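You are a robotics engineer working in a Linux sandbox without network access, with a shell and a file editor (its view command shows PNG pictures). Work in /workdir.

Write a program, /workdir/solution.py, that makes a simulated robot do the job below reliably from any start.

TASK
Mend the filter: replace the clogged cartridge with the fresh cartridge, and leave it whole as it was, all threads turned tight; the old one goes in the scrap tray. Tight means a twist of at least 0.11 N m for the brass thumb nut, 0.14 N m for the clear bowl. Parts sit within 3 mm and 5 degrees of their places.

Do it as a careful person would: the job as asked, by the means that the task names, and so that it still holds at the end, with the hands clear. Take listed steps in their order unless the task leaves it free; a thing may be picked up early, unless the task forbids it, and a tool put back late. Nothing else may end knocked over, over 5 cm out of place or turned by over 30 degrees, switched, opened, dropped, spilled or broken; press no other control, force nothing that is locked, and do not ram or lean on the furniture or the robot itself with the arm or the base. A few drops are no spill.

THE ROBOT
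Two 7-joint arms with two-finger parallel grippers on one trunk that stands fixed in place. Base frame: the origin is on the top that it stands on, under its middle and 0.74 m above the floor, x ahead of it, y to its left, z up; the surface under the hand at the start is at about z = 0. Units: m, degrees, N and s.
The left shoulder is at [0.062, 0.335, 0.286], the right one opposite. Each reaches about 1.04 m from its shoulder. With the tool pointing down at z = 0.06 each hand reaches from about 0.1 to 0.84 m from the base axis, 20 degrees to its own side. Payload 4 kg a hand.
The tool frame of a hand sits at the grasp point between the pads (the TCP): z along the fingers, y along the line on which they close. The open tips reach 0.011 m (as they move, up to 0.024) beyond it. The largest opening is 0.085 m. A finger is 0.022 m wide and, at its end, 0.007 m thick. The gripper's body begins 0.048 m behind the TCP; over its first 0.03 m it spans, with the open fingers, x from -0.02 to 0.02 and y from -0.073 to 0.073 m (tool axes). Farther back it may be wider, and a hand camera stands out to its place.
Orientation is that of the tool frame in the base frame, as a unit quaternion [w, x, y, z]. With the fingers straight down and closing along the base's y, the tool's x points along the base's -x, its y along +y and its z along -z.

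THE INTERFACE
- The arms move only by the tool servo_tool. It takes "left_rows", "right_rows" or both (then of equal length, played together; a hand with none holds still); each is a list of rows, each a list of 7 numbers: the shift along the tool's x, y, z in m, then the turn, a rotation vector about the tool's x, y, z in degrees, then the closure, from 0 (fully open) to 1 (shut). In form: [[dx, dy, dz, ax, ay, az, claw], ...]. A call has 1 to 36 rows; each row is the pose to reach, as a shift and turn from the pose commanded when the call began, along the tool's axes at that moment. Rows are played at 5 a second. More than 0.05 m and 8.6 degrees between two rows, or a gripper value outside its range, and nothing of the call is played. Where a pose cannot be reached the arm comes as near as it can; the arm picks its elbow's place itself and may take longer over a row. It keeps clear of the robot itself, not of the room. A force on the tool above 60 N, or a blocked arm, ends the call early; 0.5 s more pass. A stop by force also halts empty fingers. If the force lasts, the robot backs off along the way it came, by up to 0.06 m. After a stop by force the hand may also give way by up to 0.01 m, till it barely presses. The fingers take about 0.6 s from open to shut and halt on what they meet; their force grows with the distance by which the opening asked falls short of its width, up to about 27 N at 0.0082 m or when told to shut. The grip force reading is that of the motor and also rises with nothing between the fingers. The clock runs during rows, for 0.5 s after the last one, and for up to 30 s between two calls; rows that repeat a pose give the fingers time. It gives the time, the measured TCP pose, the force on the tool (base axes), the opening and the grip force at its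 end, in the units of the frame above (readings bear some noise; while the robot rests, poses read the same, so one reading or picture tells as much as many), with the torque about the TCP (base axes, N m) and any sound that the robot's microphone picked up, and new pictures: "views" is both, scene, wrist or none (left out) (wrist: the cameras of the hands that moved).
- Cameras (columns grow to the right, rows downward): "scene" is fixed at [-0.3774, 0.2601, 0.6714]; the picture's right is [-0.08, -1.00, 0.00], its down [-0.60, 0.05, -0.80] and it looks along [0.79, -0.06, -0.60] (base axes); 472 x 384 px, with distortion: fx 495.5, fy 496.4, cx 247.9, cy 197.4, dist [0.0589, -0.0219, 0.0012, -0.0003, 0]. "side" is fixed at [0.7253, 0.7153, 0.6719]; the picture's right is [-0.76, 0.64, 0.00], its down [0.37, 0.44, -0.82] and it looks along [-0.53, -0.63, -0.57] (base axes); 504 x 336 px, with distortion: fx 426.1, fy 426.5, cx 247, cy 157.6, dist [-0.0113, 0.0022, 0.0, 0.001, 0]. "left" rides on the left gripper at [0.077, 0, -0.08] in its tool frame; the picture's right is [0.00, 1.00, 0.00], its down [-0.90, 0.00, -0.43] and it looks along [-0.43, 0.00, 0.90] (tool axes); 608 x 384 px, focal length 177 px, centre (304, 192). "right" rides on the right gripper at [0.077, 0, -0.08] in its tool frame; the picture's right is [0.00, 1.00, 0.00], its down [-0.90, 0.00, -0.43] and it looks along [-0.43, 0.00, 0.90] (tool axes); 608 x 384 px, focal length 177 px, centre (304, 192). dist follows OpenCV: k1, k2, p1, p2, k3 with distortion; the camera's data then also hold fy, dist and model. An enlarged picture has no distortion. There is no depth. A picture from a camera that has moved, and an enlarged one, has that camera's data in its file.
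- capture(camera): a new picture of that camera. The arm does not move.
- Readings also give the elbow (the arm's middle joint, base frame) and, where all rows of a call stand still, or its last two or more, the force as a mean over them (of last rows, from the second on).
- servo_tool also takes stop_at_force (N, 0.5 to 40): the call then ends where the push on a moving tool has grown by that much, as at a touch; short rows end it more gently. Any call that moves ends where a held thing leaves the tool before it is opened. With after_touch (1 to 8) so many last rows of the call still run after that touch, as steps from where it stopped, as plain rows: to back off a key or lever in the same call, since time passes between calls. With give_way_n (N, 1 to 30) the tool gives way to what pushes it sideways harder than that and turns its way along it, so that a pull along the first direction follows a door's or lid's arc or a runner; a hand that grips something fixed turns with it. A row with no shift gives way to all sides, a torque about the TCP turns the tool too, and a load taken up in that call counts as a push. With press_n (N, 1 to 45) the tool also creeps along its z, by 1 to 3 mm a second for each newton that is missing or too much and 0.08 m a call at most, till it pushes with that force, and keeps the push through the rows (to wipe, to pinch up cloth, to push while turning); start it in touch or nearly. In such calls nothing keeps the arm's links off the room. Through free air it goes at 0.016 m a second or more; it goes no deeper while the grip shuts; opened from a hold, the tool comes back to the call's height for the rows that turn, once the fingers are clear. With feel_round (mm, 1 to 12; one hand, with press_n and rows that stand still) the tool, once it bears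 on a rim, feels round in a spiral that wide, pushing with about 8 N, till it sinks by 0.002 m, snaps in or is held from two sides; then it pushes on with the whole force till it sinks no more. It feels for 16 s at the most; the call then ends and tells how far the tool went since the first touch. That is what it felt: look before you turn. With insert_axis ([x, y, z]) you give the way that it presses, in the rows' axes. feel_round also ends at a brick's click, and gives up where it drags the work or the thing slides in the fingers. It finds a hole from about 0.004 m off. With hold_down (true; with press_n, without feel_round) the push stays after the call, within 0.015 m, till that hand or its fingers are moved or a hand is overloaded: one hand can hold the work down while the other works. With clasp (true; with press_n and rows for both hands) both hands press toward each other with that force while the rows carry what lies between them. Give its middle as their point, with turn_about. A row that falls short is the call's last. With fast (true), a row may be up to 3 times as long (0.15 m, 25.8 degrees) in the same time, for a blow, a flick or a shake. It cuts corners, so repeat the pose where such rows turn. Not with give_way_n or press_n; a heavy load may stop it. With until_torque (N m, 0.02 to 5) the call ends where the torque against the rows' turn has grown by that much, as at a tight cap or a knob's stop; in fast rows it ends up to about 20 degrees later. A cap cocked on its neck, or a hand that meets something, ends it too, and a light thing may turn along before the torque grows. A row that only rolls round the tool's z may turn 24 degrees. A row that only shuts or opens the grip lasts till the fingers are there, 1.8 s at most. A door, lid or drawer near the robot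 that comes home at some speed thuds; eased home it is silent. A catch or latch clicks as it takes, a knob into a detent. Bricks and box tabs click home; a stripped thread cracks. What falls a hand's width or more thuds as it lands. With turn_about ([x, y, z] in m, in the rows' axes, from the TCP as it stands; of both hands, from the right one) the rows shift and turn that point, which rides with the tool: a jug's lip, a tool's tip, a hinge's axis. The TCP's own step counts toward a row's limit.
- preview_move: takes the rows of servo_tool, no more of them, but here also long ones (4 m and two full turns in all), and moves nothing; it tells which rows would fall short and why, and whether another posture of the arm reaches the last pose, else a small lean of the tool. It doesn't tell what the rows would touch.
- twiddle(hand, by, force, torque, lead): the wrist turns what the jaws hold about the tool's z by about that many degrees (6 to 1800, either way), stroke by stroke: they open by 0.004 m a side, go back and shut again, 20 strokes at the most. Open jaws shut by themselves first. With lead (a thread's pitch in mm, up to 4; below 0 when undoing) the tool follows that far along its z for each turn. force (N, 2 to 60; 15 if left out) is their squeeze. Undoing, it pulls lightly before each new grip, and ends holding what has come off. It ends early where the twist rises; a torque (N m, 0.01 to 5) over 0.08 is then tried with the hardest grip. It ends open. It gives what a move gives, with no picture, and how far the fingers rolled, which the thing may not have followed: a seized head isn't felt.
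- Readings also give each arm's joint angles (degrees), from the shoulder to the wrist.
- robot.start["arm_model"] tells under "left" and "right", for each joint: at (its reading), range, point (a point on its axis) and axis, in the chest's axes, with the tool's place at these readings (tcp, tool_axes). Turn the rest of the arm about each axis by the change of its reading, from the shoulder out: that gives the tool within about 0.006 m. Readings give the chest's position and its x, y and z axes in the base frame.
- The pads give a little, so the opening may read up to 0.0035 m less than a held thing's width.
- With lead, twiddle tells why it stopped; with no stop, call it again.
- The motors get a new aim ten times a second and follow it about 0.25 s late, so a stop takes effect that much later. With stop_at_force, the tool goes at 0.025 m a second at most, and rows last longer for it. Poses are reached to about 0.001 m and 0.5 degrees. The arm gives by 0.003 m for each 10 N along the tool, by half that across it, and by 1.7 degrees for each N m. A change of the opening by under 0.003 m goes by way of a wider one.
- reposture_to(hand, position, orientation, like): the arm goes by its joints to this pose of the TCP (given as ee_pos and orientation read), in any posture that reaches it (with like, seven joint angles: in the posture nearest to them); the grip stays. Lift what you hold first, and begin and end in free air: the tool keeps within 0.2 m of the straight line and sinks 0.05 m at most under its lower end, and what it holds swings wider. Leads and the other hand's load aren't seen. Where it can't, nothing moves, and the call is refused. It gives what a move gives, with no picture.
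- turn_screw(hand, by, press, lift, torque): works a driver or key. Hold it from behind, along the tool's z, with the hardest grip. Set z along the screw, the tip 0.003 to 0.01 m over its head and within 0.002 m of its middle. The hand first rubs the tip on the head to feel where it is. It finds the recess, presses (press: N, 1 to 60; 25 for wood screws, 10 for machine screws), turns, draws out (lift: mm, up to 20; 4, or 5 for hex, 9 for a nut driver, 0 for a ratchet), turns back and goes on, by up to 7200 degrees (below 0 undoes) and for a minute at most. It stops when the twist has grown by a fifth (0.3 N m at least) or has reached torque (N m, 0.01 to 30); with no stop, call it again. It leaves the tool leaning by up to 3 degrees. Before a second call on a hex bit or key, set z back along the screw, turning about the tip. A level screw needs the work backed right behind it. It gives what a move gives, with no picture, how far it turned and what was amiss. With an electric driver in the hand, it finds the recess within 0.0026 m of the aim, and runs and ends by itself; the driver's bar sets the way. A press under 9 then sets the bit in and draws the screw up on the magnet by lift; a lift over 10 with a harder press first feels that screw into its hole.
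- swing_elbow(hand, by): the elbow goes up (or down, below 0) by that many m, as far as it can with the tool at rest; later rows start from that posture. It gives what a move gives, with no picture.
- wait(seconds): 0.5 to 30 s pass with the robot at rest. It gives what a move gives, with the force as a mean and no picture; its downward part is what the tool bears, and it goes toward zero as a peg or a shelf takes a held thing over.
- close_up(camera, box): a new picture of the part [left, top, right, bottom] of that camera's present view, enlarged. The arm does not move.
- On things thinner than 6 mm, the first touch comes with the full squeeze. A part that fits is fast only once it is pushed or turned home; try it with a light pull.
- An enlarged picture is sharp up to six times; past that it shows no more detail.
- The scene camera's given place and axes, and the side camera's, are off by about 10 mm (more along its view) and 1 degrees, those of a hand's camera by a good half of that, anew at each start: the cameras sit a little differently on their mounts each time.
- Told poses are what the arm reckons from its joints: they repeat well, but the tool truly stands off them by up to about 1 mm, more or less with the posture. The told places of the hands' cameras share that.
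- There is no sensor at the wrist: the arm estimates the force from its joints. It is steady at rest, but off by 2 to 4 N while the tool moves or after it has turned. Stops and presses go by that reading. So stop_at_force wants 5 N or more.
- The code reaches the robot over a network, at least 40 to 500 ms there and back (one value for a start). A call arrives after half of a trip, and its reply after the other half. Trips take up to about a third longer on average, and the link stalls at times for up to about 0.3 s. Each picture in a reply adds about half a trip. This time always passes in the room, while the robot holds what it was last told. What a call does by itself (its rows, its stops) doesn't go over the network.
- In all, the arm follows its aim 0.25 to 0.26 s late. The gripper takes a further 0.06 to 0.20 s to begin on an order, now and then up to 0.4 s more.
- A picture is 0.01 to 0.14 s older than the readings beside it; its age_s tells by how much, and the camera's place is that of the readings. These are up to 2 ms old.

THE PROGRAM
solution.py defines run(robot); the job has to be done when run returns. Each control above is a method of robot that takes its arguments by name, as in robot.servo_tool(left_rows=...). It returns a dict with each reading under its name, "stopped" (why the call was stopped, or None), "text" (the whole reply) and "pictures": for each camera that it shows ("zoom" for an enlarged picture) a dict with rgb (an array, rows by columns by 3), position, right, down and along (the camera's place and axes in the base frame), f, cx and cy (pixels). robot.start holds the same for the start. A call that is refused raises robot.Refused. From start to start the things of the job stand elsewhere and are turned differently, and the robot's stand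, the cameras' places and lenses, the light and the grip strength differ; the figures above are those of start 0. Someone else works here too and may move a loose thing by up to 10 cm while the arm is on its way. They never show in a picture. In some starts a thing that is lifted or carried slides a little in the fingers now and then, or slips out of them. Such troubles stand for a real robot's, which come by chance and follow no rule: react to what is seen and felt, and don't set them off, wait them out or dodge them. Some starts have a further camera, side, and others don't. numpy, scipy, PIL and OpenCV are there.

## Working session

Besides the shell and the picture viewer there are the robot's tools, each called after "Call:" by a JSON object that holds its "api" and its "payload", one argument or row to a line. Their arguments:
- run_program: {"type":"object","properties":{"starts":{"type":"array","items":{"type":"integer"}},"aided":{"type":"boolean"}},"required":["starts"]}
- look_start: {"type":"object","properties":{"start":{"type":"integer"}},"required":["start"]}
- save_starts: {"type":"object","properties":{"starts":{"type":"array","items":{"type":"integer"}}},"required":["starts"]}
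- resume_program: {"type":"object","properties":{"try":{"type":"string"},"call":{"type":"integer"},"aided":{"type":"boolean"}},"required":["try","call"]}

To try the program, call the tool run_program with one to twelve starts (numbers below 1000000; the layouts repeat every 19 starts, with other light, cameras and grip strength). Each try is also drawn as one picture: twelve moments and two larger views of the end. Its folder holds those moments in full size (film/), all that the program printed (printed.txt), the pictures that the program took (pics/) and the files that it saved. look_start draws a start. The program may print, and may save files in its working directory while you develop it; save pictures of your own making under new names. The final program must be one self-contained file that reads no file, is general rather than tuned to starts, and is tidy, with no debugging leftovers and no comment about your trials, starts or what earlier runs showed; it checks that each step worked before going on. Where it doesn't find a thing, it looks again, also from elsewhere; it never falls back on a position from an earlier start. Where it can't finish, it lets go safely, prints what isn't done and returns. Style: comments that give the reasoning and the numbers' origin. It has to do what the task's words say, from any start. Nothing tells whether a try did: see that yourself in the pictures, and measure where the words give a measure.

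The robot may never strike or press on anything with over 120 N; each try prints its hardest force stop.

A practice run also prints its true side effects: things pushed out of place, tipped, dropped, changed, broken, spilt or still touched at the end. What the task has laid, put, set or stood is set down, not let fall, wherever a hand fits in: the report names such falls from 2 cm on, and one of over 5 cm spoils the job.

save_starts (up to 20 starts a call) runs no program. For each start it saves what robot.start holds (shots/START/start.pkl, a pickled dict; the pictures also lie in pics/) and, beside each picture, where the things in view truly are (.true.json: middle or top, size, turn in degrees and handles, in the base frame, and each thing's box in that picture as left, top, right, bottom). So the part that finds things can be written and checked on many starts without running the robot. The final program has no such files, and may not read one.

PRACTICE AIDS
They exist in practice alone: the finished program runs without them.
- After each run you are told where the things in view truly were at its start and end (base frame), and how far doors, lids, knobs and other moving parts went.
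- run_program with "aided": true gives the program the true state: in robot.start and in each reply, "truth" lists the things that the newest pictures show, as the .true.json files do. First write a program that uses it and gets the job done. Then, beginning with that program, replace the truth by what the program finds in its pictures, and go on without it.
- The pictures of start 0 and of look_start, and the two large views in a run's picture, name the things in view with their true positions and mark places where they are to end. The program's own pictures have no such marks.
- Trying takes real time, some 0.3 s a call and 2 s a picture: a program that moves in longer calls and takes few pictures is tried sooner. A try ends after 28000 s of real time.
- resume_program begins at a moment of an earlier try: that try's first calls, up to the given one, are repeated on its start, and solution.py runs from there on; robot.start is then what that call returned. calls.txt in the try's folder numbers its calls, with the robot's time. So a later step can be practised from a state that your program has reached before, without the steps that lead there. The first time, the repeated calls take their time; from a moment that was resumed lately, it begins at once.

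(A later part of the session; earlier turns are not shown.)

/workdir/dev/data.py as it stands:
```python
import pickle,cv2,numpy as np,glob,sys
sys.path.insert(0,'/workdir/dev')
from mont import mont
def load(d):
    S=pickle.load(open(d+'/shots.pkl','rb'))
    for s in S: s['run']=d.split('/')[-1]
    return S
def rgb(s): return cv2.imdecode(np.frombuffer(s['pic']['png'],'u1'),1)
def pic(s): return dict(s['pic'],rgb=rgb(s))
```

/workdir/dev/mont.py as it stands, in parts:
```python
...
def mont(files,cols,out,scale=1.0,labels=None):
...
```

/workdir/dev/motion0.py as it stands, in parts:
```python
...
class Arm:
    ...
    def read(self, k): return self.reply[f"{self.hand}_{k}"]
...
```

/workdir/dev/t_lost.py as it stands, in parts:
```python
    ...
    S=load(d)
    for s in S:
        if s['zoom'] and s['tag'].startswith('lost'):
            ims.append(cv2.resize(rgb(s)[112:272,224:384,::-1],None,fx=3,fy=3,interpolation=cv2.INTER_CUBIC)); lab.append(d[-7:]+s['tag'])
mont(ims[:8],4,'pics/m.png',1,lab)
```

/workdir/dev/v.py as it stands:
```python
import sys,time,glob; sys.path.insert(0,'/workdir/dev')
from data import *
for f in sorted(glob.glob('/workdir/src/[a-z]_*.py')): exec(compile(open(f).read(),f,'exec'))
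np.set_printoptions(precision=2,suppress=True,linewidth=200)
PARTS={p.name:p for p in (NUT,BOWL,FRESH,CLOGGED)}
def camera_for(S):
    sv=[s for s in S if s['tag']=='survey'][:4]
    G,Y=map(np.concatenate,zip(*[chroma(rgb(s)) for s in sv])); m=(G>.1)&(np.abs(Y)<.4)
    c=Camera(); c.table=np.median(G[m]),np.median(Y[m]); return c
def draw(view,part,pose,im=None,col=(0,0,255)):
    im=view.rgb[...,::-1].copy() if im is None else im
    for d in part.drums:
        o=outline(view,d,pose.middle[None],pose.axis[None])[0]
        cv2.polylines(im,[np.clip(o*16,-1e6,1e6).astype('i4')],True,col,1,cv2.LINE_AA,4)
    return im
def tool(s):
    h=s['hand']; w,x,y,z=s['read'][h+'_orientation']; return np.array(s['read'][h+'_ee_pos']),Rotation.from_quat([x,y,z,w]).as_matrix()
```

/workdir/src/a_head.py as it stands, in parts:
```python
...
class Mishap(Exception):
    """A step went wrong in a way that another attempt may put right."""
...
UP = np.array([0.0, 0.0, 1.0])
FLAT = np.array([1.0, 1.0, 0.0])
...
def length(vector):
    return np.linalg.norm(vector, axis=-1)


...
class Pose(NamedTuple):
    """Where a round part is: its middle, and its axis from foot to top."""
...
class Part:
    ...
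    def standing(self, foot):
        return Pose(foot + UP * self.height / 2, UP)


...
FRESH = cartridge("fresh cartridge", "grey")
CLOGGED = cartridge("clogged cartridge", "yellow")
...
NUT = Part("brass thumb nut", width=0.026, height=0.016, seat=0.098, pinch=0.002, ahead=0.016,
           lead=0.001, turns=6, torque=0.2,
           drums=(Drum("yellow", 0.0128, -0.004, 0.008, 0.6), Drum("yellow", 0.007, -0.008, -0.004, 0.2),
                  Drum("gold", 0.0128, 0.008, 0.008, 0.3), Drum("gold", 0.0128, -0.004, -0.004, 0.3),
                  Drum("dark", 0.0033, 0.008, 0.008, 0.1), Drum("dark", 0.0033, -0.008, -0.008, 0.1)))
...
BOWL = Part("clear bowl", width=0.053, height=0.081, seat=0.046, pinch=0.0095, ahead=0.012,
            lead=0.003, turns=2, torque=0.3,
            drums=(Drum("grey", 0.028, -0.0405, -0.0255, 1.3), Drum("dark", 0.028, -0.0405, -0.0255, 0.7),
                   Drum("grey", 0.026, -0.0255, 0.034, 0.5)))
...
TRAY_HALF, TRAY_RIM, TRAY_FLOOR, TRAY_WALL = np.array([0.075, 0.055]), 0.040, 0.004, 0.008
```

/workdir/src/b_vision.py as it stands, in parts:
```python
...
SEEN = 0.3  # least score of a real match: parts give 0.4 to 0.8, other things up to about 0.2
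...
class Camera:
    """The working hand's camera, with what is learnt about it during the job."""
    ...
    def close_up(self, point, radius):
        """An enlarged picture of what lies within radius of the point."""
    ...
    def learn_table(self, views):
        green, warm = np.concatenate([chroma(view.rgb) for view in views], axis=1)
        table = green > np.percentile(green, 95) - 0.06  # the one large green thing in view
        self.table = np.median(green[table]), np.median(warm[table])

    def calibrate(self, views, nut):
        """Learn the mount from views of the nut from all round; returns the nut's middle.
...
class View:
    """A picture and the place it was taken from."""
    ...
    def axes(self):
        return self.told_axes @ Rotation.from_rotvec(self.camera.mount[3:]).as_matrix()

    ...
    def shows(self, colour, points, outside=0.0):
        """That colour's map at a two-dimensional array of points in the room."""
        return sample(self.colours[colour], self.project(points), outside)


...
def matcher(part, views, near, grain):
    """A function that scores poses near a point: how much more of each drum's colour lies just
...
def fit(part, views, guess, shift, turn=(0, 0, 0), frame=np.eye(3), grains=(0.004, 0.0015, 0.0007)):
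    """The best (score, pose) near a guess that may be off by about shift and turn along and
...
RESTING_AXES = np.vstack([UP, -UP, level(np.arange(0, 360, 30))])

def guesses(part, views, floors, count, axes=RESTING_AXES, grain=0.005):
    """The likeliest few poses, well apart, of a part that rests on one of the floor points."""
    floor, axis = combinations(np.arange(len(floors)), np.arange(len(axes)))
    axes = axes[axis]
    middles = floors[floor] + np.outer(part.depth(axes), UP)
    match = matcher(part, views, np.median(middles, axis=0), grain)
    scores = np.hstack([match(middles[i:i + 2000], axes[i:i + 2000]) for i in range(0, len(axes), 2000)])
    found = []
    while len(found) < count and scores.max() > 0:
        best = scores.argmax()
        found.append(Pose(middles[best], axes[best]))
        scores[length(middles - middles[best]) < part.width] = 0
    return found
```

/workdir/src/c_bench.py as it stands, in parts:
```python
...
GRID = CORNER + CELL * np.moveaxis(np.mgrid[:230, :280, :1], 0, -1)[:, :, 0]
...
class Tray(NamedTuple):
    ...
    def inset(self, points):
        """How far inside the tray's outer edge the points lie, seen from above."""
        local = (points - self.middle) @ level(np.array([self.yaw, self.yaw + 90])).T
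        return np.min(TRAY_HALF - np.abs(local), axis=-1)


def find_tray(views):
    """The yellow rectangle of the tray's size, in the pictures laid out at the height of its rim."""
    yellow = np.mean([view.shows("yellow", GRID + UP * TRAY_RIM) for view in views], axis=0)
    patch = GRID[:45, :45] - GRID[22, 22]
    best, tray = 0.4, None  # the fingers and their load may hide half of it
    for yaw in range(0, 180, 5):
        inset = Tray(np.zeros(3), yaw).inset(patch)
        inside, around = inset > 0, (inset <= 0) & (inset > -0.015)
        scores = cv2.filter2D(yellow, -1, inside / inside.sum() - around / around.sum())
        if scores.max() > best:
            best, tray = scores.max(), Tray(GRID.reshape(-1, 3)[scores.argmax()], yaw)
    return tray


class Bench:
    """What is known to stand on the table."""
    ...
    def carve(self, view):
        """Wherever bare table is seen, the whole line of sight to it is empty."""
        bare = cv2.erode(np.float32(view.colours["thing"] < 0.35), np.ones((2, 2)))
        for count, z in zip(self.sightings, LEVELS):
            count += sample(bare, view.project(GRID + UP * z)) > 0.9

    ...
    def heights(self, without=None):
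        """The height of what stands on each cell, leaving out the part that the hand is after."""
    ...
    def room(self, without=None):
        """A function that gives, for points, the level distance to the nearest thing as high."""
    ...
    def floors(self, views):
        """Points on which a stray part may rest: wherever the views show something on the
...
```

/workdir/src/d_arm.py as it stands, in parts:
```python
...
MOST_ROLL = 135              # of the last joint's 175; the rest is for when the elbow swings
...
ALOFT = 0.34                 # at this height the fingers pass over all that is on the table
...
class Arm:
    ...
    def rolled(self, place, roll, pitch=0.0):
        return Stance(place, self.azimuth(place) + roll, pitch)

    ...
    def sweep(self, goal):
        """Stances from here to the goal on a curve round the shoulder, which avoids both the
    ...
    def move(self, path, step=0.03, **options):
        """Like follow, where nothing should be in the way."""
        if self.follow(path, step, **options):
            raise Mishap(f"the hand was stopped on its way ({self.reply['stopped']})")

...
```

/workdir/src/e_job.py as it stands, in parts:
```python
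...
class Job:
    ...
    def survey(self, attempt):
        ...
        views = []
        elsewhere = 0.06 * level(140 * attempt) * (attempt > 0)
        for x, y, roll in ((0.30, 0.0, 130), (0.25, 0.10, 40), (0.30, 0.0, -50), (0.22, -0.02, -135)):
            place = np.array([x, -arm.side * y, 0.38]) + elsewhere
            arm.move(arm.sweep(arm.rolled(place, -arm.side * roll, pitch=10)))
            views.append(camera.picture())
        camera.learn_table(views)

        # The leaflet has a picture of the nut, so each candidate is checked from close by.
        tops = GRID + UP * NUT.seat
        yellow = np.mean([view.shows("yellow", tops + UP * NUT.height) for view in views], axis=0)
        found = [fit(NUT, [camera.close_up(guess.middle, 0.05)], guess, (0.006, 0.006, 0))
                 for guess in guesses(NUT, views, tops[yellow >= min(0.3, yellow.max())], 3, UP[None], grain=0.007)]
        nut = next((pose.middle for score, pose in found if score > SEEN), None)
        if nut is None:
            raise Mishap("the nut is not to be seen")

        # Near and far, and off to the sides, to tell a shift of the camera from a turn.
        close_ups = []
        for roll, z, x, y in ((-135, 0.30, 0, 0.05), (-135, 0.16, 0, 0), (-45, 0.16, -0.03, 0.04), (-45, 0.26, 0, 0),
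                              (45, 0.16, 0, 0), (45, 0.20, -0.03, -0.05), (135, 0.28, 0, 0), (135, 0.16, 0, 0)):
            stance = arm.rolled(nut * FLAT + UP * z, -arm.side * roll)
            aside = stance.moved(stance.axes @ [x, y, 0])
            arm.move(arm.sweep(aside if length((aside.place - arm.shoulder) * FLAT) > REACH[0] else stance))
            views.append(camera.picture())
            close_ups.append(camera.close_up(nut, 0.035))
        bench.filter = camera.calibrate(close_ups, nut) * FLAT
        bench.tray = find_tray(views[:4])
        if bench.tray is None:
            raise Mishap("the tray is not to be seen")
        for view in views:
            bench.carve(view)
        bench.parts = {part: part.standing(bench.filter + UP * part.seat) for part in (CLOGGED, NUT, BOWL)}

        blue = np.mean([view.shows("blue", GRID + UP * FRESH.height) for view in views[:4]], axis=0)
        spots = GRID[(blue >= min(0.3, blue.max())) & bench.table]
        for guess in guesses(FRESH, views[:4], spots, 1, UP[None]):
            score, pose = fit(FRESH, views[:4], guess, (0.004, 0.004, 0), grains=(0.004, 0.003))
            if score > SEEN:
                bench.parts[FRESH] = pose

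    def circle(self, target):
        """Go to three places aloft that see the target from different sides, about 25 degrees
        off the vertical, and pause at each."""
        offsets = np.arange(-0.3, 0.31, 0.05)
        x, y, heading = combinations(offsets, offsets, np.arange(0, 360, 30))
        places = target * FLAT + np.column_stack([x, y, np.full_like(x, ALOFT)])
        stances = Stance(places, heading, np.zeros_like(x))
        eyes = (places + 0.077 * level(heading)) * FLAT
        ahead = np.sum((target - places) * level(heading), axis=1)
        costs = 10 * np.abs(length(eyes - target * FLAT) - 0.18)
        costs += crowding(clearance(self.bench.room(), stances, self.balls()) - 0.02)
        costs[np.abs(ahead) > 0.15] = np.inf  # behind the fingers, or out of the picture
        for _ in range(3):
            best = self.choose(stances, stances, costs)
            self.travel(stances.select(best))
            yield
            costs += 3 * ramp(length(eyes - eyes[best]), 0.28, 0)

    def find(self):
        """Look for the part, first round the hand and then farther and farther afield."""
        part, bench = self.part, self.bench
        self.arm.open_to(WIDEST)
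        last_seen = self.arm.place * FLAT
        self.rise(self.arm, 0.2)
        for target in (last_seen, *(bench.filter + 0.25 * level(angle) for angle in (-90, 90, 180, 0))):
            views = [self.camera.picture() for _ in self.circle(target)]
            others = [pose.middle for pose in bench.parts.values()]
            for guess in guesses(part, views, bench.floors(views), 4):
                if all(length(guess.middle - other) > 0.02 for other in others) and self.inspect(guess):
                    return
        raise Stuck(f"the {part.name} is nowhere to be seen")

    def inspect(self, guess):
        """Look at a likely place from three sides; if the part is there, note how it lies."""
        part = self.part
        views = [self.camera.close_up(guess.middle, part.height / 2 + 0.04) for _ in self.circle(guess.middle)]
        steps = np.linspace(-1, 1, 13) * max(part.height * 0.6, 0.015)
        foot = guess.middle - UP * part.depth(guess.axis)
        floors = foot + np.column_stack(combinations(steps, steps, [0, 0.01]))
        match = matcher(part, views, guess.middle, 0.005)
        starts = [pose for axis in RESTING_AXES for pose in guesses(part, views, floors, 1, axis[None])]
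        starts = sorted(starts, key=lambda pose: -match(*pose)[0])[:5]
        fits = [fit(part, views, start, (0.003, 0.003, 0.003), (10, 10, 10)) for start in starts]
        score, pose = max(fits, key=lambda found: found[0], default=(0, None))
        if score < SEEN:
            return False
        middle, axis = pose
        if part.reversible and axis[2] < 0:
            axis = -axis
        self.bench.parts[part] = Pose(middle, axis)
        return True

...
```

```bash
cd /workdir && python3 - <<'E'
s=open('dev/v.py').read()
a=s.index('def camera_for'); b=s.index('def draw')
s=s[:a]+'''def blank_camera(mount=None,table=None):
    c=Camera.__new__(Camera); c.mount=np.zeros(6) if mount is None else mount; c.table=table; return c
'''+s[b:]
open('dev/v.py','w').write(s)
E
cat > dev/t_survey.py <<'E'
from v import *
ims=[];lab=[]; out={}
for d in sorted(glob.glob('runs/01[12]*')):
    S=load(d); c=blank_camera(); V=[View(pic(s),c) for s in S[:20] if not s['zoom']]; Z=[View(pic(s),c) for s in S[:20] if s['zoom']]
    T=S[5]['truth']; t=time.time(); c.learn_table(V[:4]); views=V[:4]
    tops = GRID + UP * NUT.seat
    yellow = np.mean([view.shows("yellow", tops + UP * NUT.height) for view in views], axis=0)
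    G=guesses(NUT, views, tops[yellow >= min(0.3, yellow.max())], 3, UP[None], grain=0.007)
    print(d[-7:],np.array(c.table),'nut',[(round(1000*length(g.middle-T[NUT.name]['centre'])),round(float(matcher(NUT,views,g.middle,.007)(*g)[0]),2)) for g in G],end=' ')
    b=Bench(); b.filter=c.calibrate(Z,G[0].middle)*FLAT; b.tray=find_tray(views); out[d]=c.mount,c.table
    print('tray',(b.tray.middle-T['scrap tray']['centre'])[:2]*1000,b.tray.yaw,end=' ')
    for v in V: b.carve(v)
    b.parts = {part: part.standing(b.filter + UP * part.seat) for part in (CLOGGED, NUT, BOWL)}
    blue = np.mean([view.shows("blue", GRID + UP * FRESH.height) for view in views], axis=0)
    for g in guesses(FRESH, views, GRID[(blue >= min(0.3, blue.max())) & b.table], 2, UP[None])[::-1]:
        sc,p=fit(FRESH, views, g, (0.004, 0.004, 0), grains=(0.004, 0.003)); print('fresh %.1f %.2f'%(1000*length(p.middle-T[FRESH.name]['centre']),sc),end=' ')
    b.parts[FRESH]=p; print('%.1fs'%(time.time()-t),end=' '); t=time.time(); H=b.heights(FRESH); b.room(); t=time.time(); b.room(); print('%.2fs'%(time.time()-t))
    im=cv2.applyColorMap((np.sqrt(np.minimum(H,.27)/.27)*255).astype('u1'),cv2.COLORMAP_TURBO); im[H==0]=255; im[H>1]=0
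    ims.append(im[::-1,::-1].copy()); lab.append(d[-7:])
    sv=[s for s in S if s['tag']=='survey'][4:]
    if sv:
        name=[l for l in open(d+'/printed.txt') if l.startswith('LOST')][0][5:].split(' {')[0]; P=PARTS[name]; W=[View(pic(s),c) for s in sv][:3]; t=time.time()
        b.parts={}; fl=b.floors(W)
        print('    LOST',name,len(W),len(fl),[(round(1000*length(g.middle-sv[-1]['truth'][name]['centre'])),round(float(matcher(P,W,g.middle,.005)(*g)[0]),2),g.axis) for g in guesses(P,W,fl,4)],'%.1fs'%(time.time()-t))
mont(ims,4,'pics/m.png',1.7,lab); pickle.dump(out,open('dev/cams.pkl','wb'))
E
python3 dev/t_survey.py
```

```text
_start5 [ 0.18 -0.03] nut [(0, 0.84), (238, 0.29), (287, 0.27)] tray [0. 5.] 85 fresh 180.6 0.16 fresh 1.5 0.51 7.9s 0.08s
_start9 [0.18 0.15] nut [(0, 0.66), (179, 0.29), (171, 0.24)] tray [ 5. 30.] 0 fresh 233.8 0.20 fresh 0.1 0.48 7.1s 0.10s
    LOST brass thumb nut 3 2447 [(8, 0.51, array([-0., -0., -1.])), (348, 0.35, array([ 0.87, -0.5 ,  0.  ])), (305, 0.33, array([-0., -1.,  0.])), (166, 0.31, array([0., 0., 1.]))] 7.3s
_start1 [ 0.17 -0.04] nut [(3, 0.73), (162, 0.28), (249, 0.27)] tray [-27. -29.] 125 fresh 144.4 0.20 fresh 1.4 0.48 7.0s 0.10s
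start10 [ 0.17 -0.13] nut [(0, 0.83), (243, 0.27), (239, 0.21)] tray [-5. 30.] 0 fresh 77.5 0.18 fresh 1.0 0.48 6.9s 0.09s
    LOST brass thumb nut 3 2125 [(2, 0.7, array([0., 0., 1.])), (452, 0.39, array([-0.5 , -0.87,  0.  ])), (312, 0.35, array([0., 0., 1.])), (468, 0.35, array([ 0.5 , -0.87,  0.  ]))] 6.3s
start12 [0.18 0.04] nut [(253, 0.33), (193, 0.26), (2, 0.25)] Traceback (most recent call last):
  File "/workdir/dev/t_survey.py", line 10, in <module>
    b=Bench(); b.filter=c.calibrate(Z,G[0].middle)*FLAT; b.tray=find_tray(views); out[d]=c.mount,c.table
                        ~~~~~~~~~~~^^^^^^^^^^^^^^^
  File "/workdir/src/b_vision.py", line 68, in calibrate
    raise Mishap("the views of the nut do not agree")
v.Mishap: the views of the nut do not agree
```

View /workdir/pics/m.png

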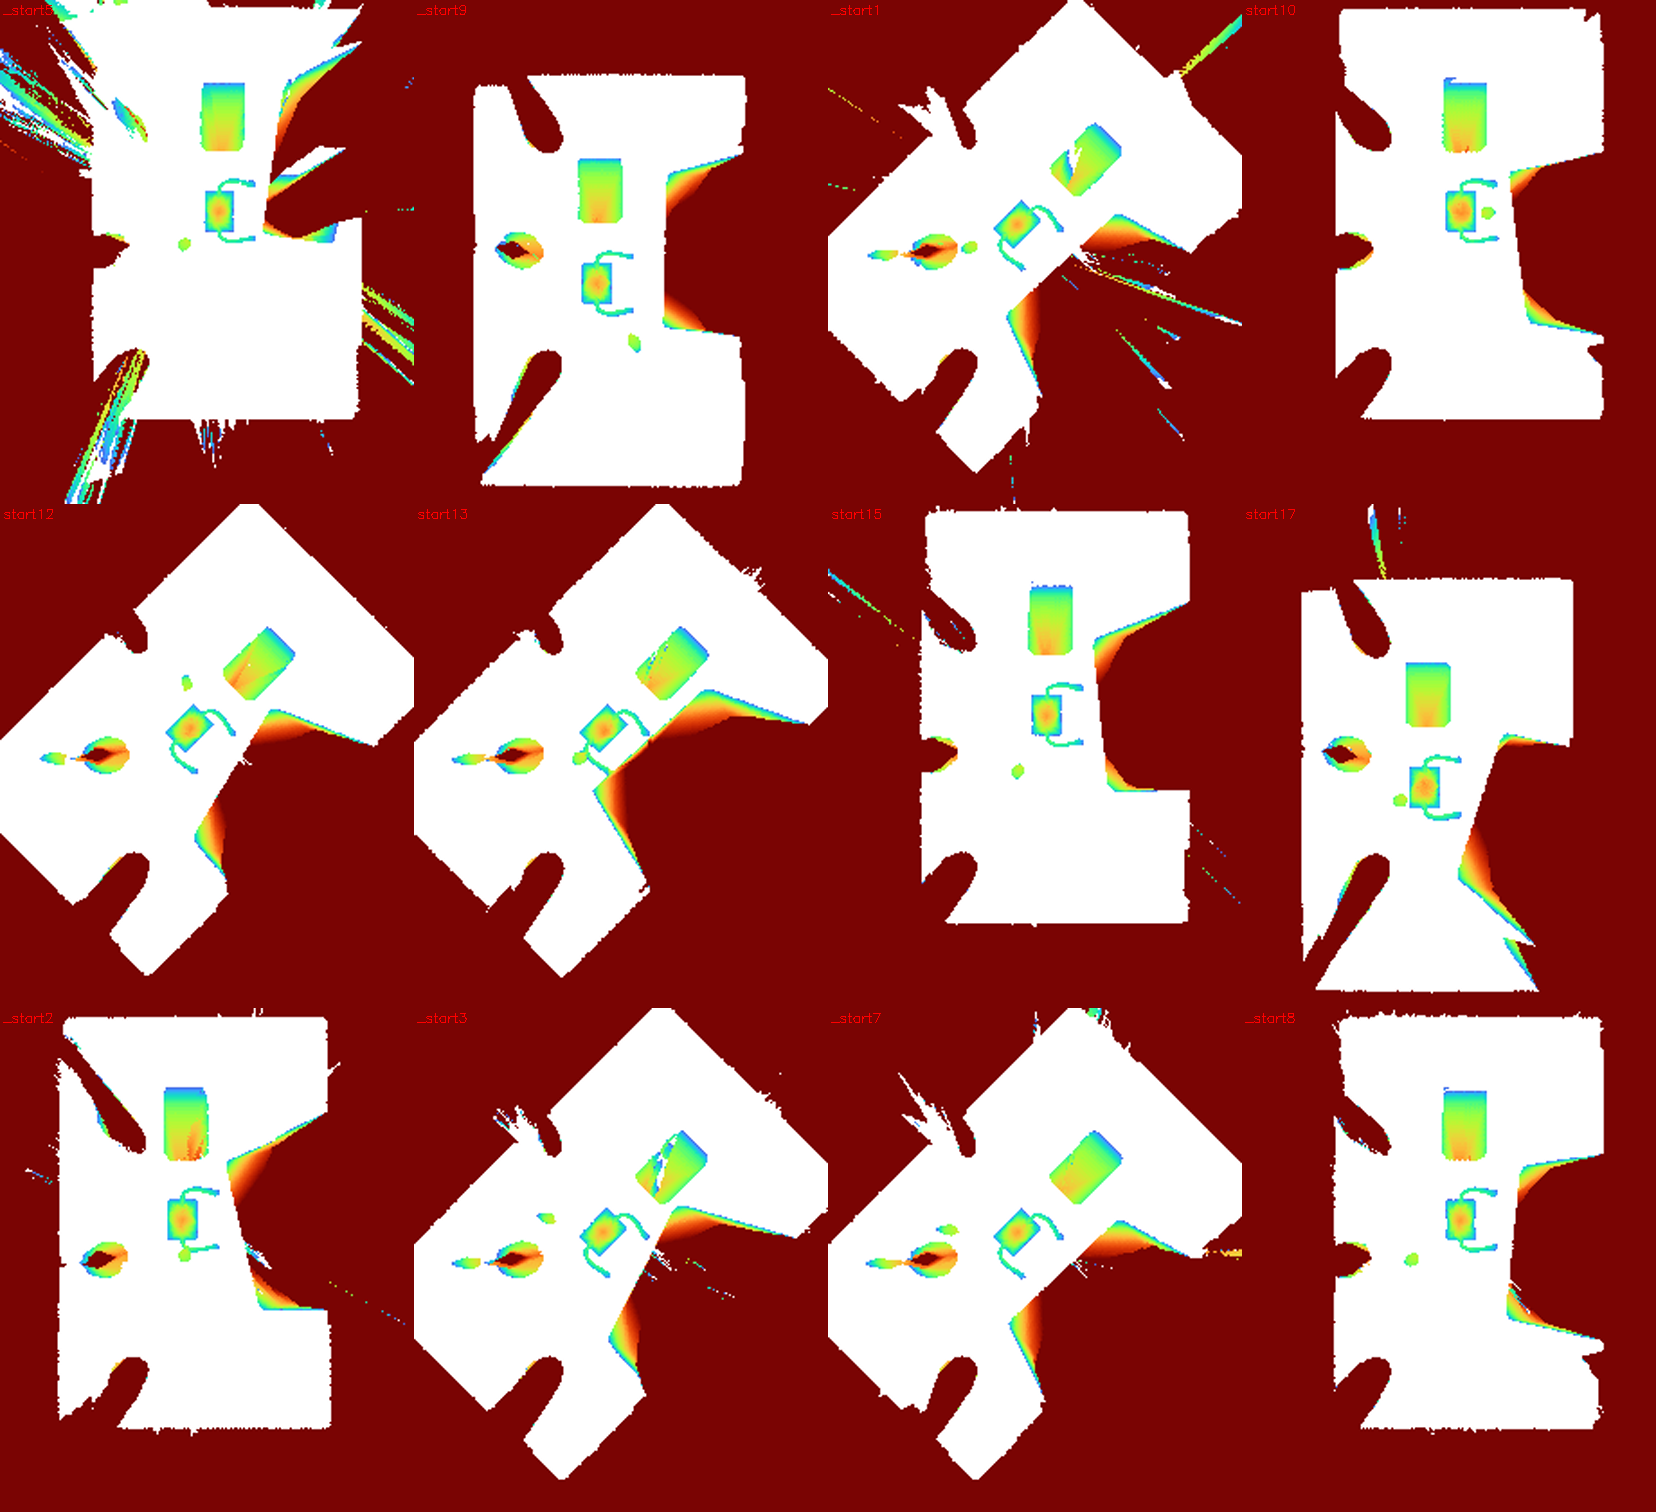

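```bash
cd /workdir && cat > dev/ed.py <<'E'
def sub(f,a,b,n=1):
    f='/workdir/src/'+f if '/' not in f else f
    s=open(f).read(); assert s.count(a)>=1,(f,'missing',a[:60]); assert n==0 or s.count(a)==n,(f,s.count(a),a[:60])
    open(f,'w').write(s.replace(a,b))
def cut(f,a,b,new):
    f='/workdir/src/'+f if '/' not in f else f
    s=open(f).read(); i=s.index(a); j=s.index(b,i+1) if b else len(s)
    open(f,'w').write(s[:i]+new+s[j:])
E
python3 - <<'E'
import sys; sys.path.insert(0,'dev')
from ed import *
cut('c_bench.py','def find_tray','    patch = ','''def find_nut(views):
    """Where the nut stands on the filter, roughly: the place on which most views agree. Each is
    searched on its own, since they may differ by 30 mm till the camera is calibrated."""
    seats, sights = GRID + UP * NUT.seat, []
    for view in views:
        yellow = view.shows("yellow", seats + UP * NUT.height) > 0.5
        sights += guesses(NUT, [view], seats[yellow], 4, UP[None])
    if not sights:
        raise Mishap("nothing of brass is to be seen")
    scores, places = np.array([score for score, _ in sights]), np.array([pose.middle for _, pose in sights])
    support = (length(places - places[:, None]) < 0.03) * scores ** 3  # one good match outweighs several poor ones
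    return np.average(places, axis=0, weights=support[support.sum(axis=1).argmax()])


def find_tray(views):
    """The rectangle of the tray's size that looks yellow from its floor up to its rim, or None."""
    yellow = np.mean([view.shows("yellow", GRID + UP * TRAY_RIM) * view.shows("yellow", GRID + UP * 0.01)
                      for view in views], axis=0)
''')
cut('b_vision.py','def guesses','    floor, axis','''def guesses(part, views, floors, count, axes=RESTING_AXES):
    """The best few (score, pose), well apart, for a part that rests on one of the floor points."""
    if not len(floors):
        return []
''')
sub('b_vision.py','np.median(middles, axis=0), grain)','np.median(middles, axis=0), 0.005)')
sub('b_vision.py','found.append(Pose(middles[best], axes[best]))','found.append((scores[best], Pose(middles[best], axes[best])))')
cut('e_job.py','        # The leaflet has a picture','        # Near and far','''        # The leaflet has a picture of the nut, so make sure before going down to it.
        nut = find_nut(views)
        arm.move(arm.sweep(arm.rolled(nut * FLAT + UP * ALOFT, arm.side * MOST_ROLL)))
        if fit(NUT, [camera.close_up(nut, 0.05)], Pose(nut, UP), (0.008, 0.008, 0))[0] < SEEN:
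            raise Mishap("the nut is not to be seen")

''')
cut('e_job.py','        blue = np.mean','    def circle','''        blue = np.mean([view.shows("blue", GRID + UP * FRESH.height) for view in views[:4]], axis=0)
        for score, pose in guesses(FRESH, views[:4], GRID[(blue > 0.3) & bench.table], 1, UP[None]):
            if score > SEEN:  # if not, it is searched for when it is needed
                bench.parts[FRESH] = pose

''')
sub('e_job.py','for guess in guesses(part, views, bench.floors','for _, guess in guesses(part, views, bench.floors')
cut('e_job.py','        match = matcher(part, views, guess.middle, 0.005)','        score, pose = max','''        starts = [found for axis in RESTING_AXES for found in guesses(part, views, floors, 1, axis[None])]
        fits = [fit(part, views, start, (0.003, 0.003, 0.003), (10, 10, 10))
                for _, start in sorted(starts, key=lambda found: -found[0])[:5]]
''')
f='/workdir/dev/t_survey.py'
cut(f,'    tops = ','    print(\'tray','''    nut=find_nut(views); print(d[-7:],'nut %.1f'%(1000*length(nut-T[NUT.name]['centre'])),end=' ')
    b=Bench(); b.filter=c.calibrate(Z,nut)*FLAT; b.tray=find_tray(views); out[d]=c.mount,c.table
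''')
cut(f,'    for g in guesses(FRESH','    b.parts[FRESH]','''    for sc,p in guesses(FRESH, views, GRID[(blue >.3) & b.table], 2, UP[None])[::-1]:
        print('fresh %.1f %.2f'%(1000*length(p.middle-T[FRESH.name]['centre']),sc),end=' ')
''')
sub(f,'for g in guesses(P,W','for _,g in guesses(P,W')
sub(f,"    sv=[s","""    for s in S:
        if not s['zoom'] and s['tag'] in('hand:clogged cartridge:carried','hand:clogged cartridge:low','hand:clogged cartridge:down','put:clogged cartridge'):
            v=View(pic(s),c); tr=find_tray([v]); print('      ',s['tag'][-7:],tr and ((tr.middle-T['scrap tray']['centre'])[:2]*1000,tr.yaw),'%.1f'%np.sum(v.shows("blue", GRID + UP * TRAY_RIM)[b.tray.inset(GRID) > 0]),end='')
    print()
    sv=[s""")
E
python3 dev/t_survey.py
```

```text
_start5 nut 2.5 tray [0. 0.] 85 fresh 176.8 0.24 fresh 2.2 0.67 7.2s 0.10s
       carried (array([0., 5.]), 85) 3.2       dge:low (array([5., 5.]), 90) 62.0       ge:down (array([15., 25.]), 0) 45.6       rtridge (array([0., 0.]), 95) 38.2
_start9 nut 2.4 tray [-5. 30.] 0 fresh 237.7 0.27 fresh 2.8 0.55 5.9s 0.09s

    LOST brass thumb nut 3 2450 [(8, 0.51, array([-0., -0., -1.])), (349, 0.42, array([ 0.5 , -0.87,  0.  ])), (298, 0.38, array([-0.5 , -0.87,  0.  ])), (166, 0.34, array([0., 0., 1.]))] 6.5s
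_start1 nut 2.0 tray [-2.  1.] 45 fresh 143.4 0.29 fresh 1.4 0.61 4.9s 0.08s
       carried (array([3., 1.]), 45) 1.9       dge:low (array([3., 6.]), 40) 68.4       ge:down (array([23., 11.]), 140) 51.7       rtridge (array([-2.,  1.]), 45) 38.2
start10 nut 0.0 tray [0. 0.] 85 fresh 75.8 0.26 fresh 1.0 0.62 4.7s 0.08s
       carried (array([0., 5.]), 85) 4.6       dge:low (array([-10.,  25.]), 0) 67.2       ge:down (array([15., 25.]), 0) 52.0       rtridge (array([-10.,  30.]), 0) 39.3
    LOST brass thumb nut 3 2207 [(2, 0.7, array([0., 0., 1.])), (452, 0.39, array([-0.5 , -0.87,  0.  ])), (312, 0.35, array([0., 0., 1.])), (468, 0.35, array([ 0.5 , -0.87,  0.  ]))] 5.3s
start12 nut 2.2 tray [3. 1.] 45 fresh 230.5 0.28 fresh 0.0 0.59 6.1s 0.10s
       carried (array([3., 1.]), 45) 3.0       dge:low (array([3., 6.]), 45) 61.4       ge:down (array([3., 6.]), 45) 45.9       rtridge (array([-2.,  1.]), 45) 38.1
start13 nut 1.7 tray [ 3. -4.] 45 fresh 191.1 0.24 fresh 4.2 0.54 5.0s 0.07s
       carried (array([3., 1.]), 50) 1.8       dge:low (array([3., 6.]), 40) 70.5       ge:down (array([23., 11.]), 140) 53.0       rtridge (array([-2.,  1.]), 45) 39.4
start15 nut 0.4 tray [0. 5.] 85 fresh 178.4 0.25 fresh 1.4 0.72 5.8s 0.08s
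       carried (array([ 0., 10.]), 85) 4.6       dge:low (array([5., 5.]), 90) 56.4       ge:down (array([15., 25.]), 0) 47.9       rtridge (array([-10.,  30.]), 0) 38.7
start17 nut 1.6 tray [-5. 30.] 0 fresh 188.2 0.31 fresh 3.2 0.54 6.3s 0.10s
       carried (array([10.,  0.]), 90) 2.2       dge:low (array([5., 0.]), 85) 46.5       ge:down (array([5., 0.]), 90) 96.2       rtridge (array([-10., -25.]), 0) 39.0
    LOST fresh cartridge 3 2390 [(5, 0.43, array([-0.5 , -0.87,  0.  ])), (192, 0.33, array([0., 1., 0.])), (421, 0.31, array([-0., -0., -1.])), (172, 0.29, array([0.5 , 0.87, 0.  ]))] 5.0s
_start2 nut 1.5 tray [0. 0.] 85 fresh 77.2 0.29 fresh 2.0 0.52 6.0s 0.09s
       carried (array([0., 5.]), 85) 3.7       dge:low (array([-15.,  25.]), 0) 60.0       ge:down (array([10., 25.]), 0) 51.7       rtridge (array([-10.,  25.]), 0) 39.4
_start3 nut 3.9 tray [-2.  1.] 45 fresh 213.6 0.30 fresh 2.0 0.53 6.1s 0.09s

    LOST brass thumb nut 3 2703 [(4, 0.55, array([-0., -0., -1.])), (237, 0.34, array([0., 0., 1.])), (261, 0.34, array([0., 0., 1.])), (405, 0.33, array([-0.5 , -0.87,  0.  ]))] 6.8s
_start7 nut 1.4 tray [-2.  1.] 45 fresh 227.8 0.28 fresh 2.2 0.54 6.1s 0.10s
       carried (array([3., 6.]), 50) 5.1       dge:low (array([-2.,  6.]), 45) 67.2       ge:down (array([23., 11.]), 140) 53.5       rtridge (array([-2.,  1.]), 45) 38.5
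_start8 nut 3.9 tray [0. 0.] 85 fresh 215.1 0.25 fresh 2.0 0.65 5.8s 0.07s

    LOST brass thumb nut 3 2113 [(6, 0.6, array([-0., -0., -1.])), (459, 0.39, array([-0.5 , -0.87,  0.  ])), (477, 0.37, array([ 0.5 , -0.87,  0.  ])), (327, 0.33, array([0., 0., 1.]))] 4.7s
```

View /workdir/pics/m.png

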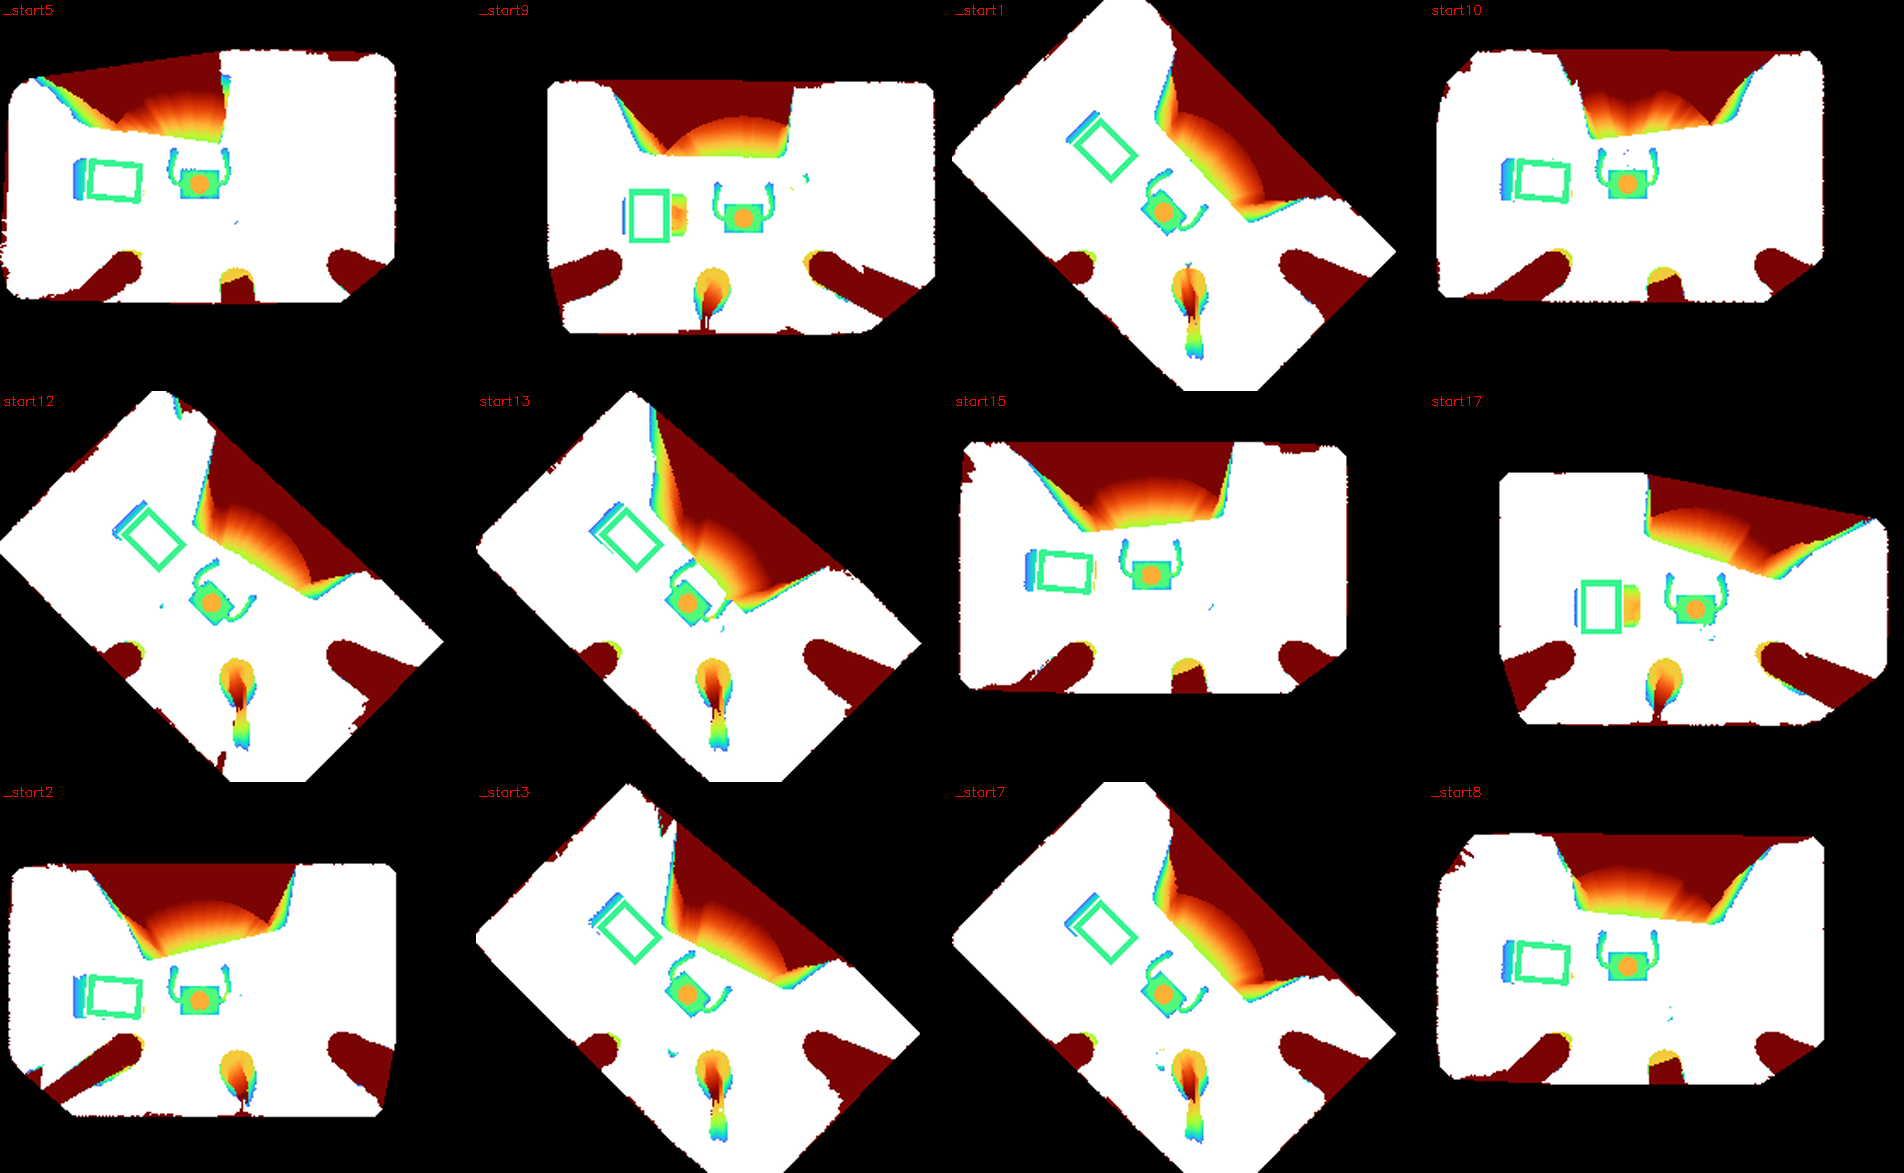

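```bash
cd /workdir; ls; wc -l src/*.py
```

```text
__pycache__
dev
pics
runs
shots
solution.py
src
start0
  143 src/a_head.py
  209 src/b_vision.py
  141 src/c_bench.py
  200 src/d_arm.py
  578 src/e_job.py
 1271 total
```

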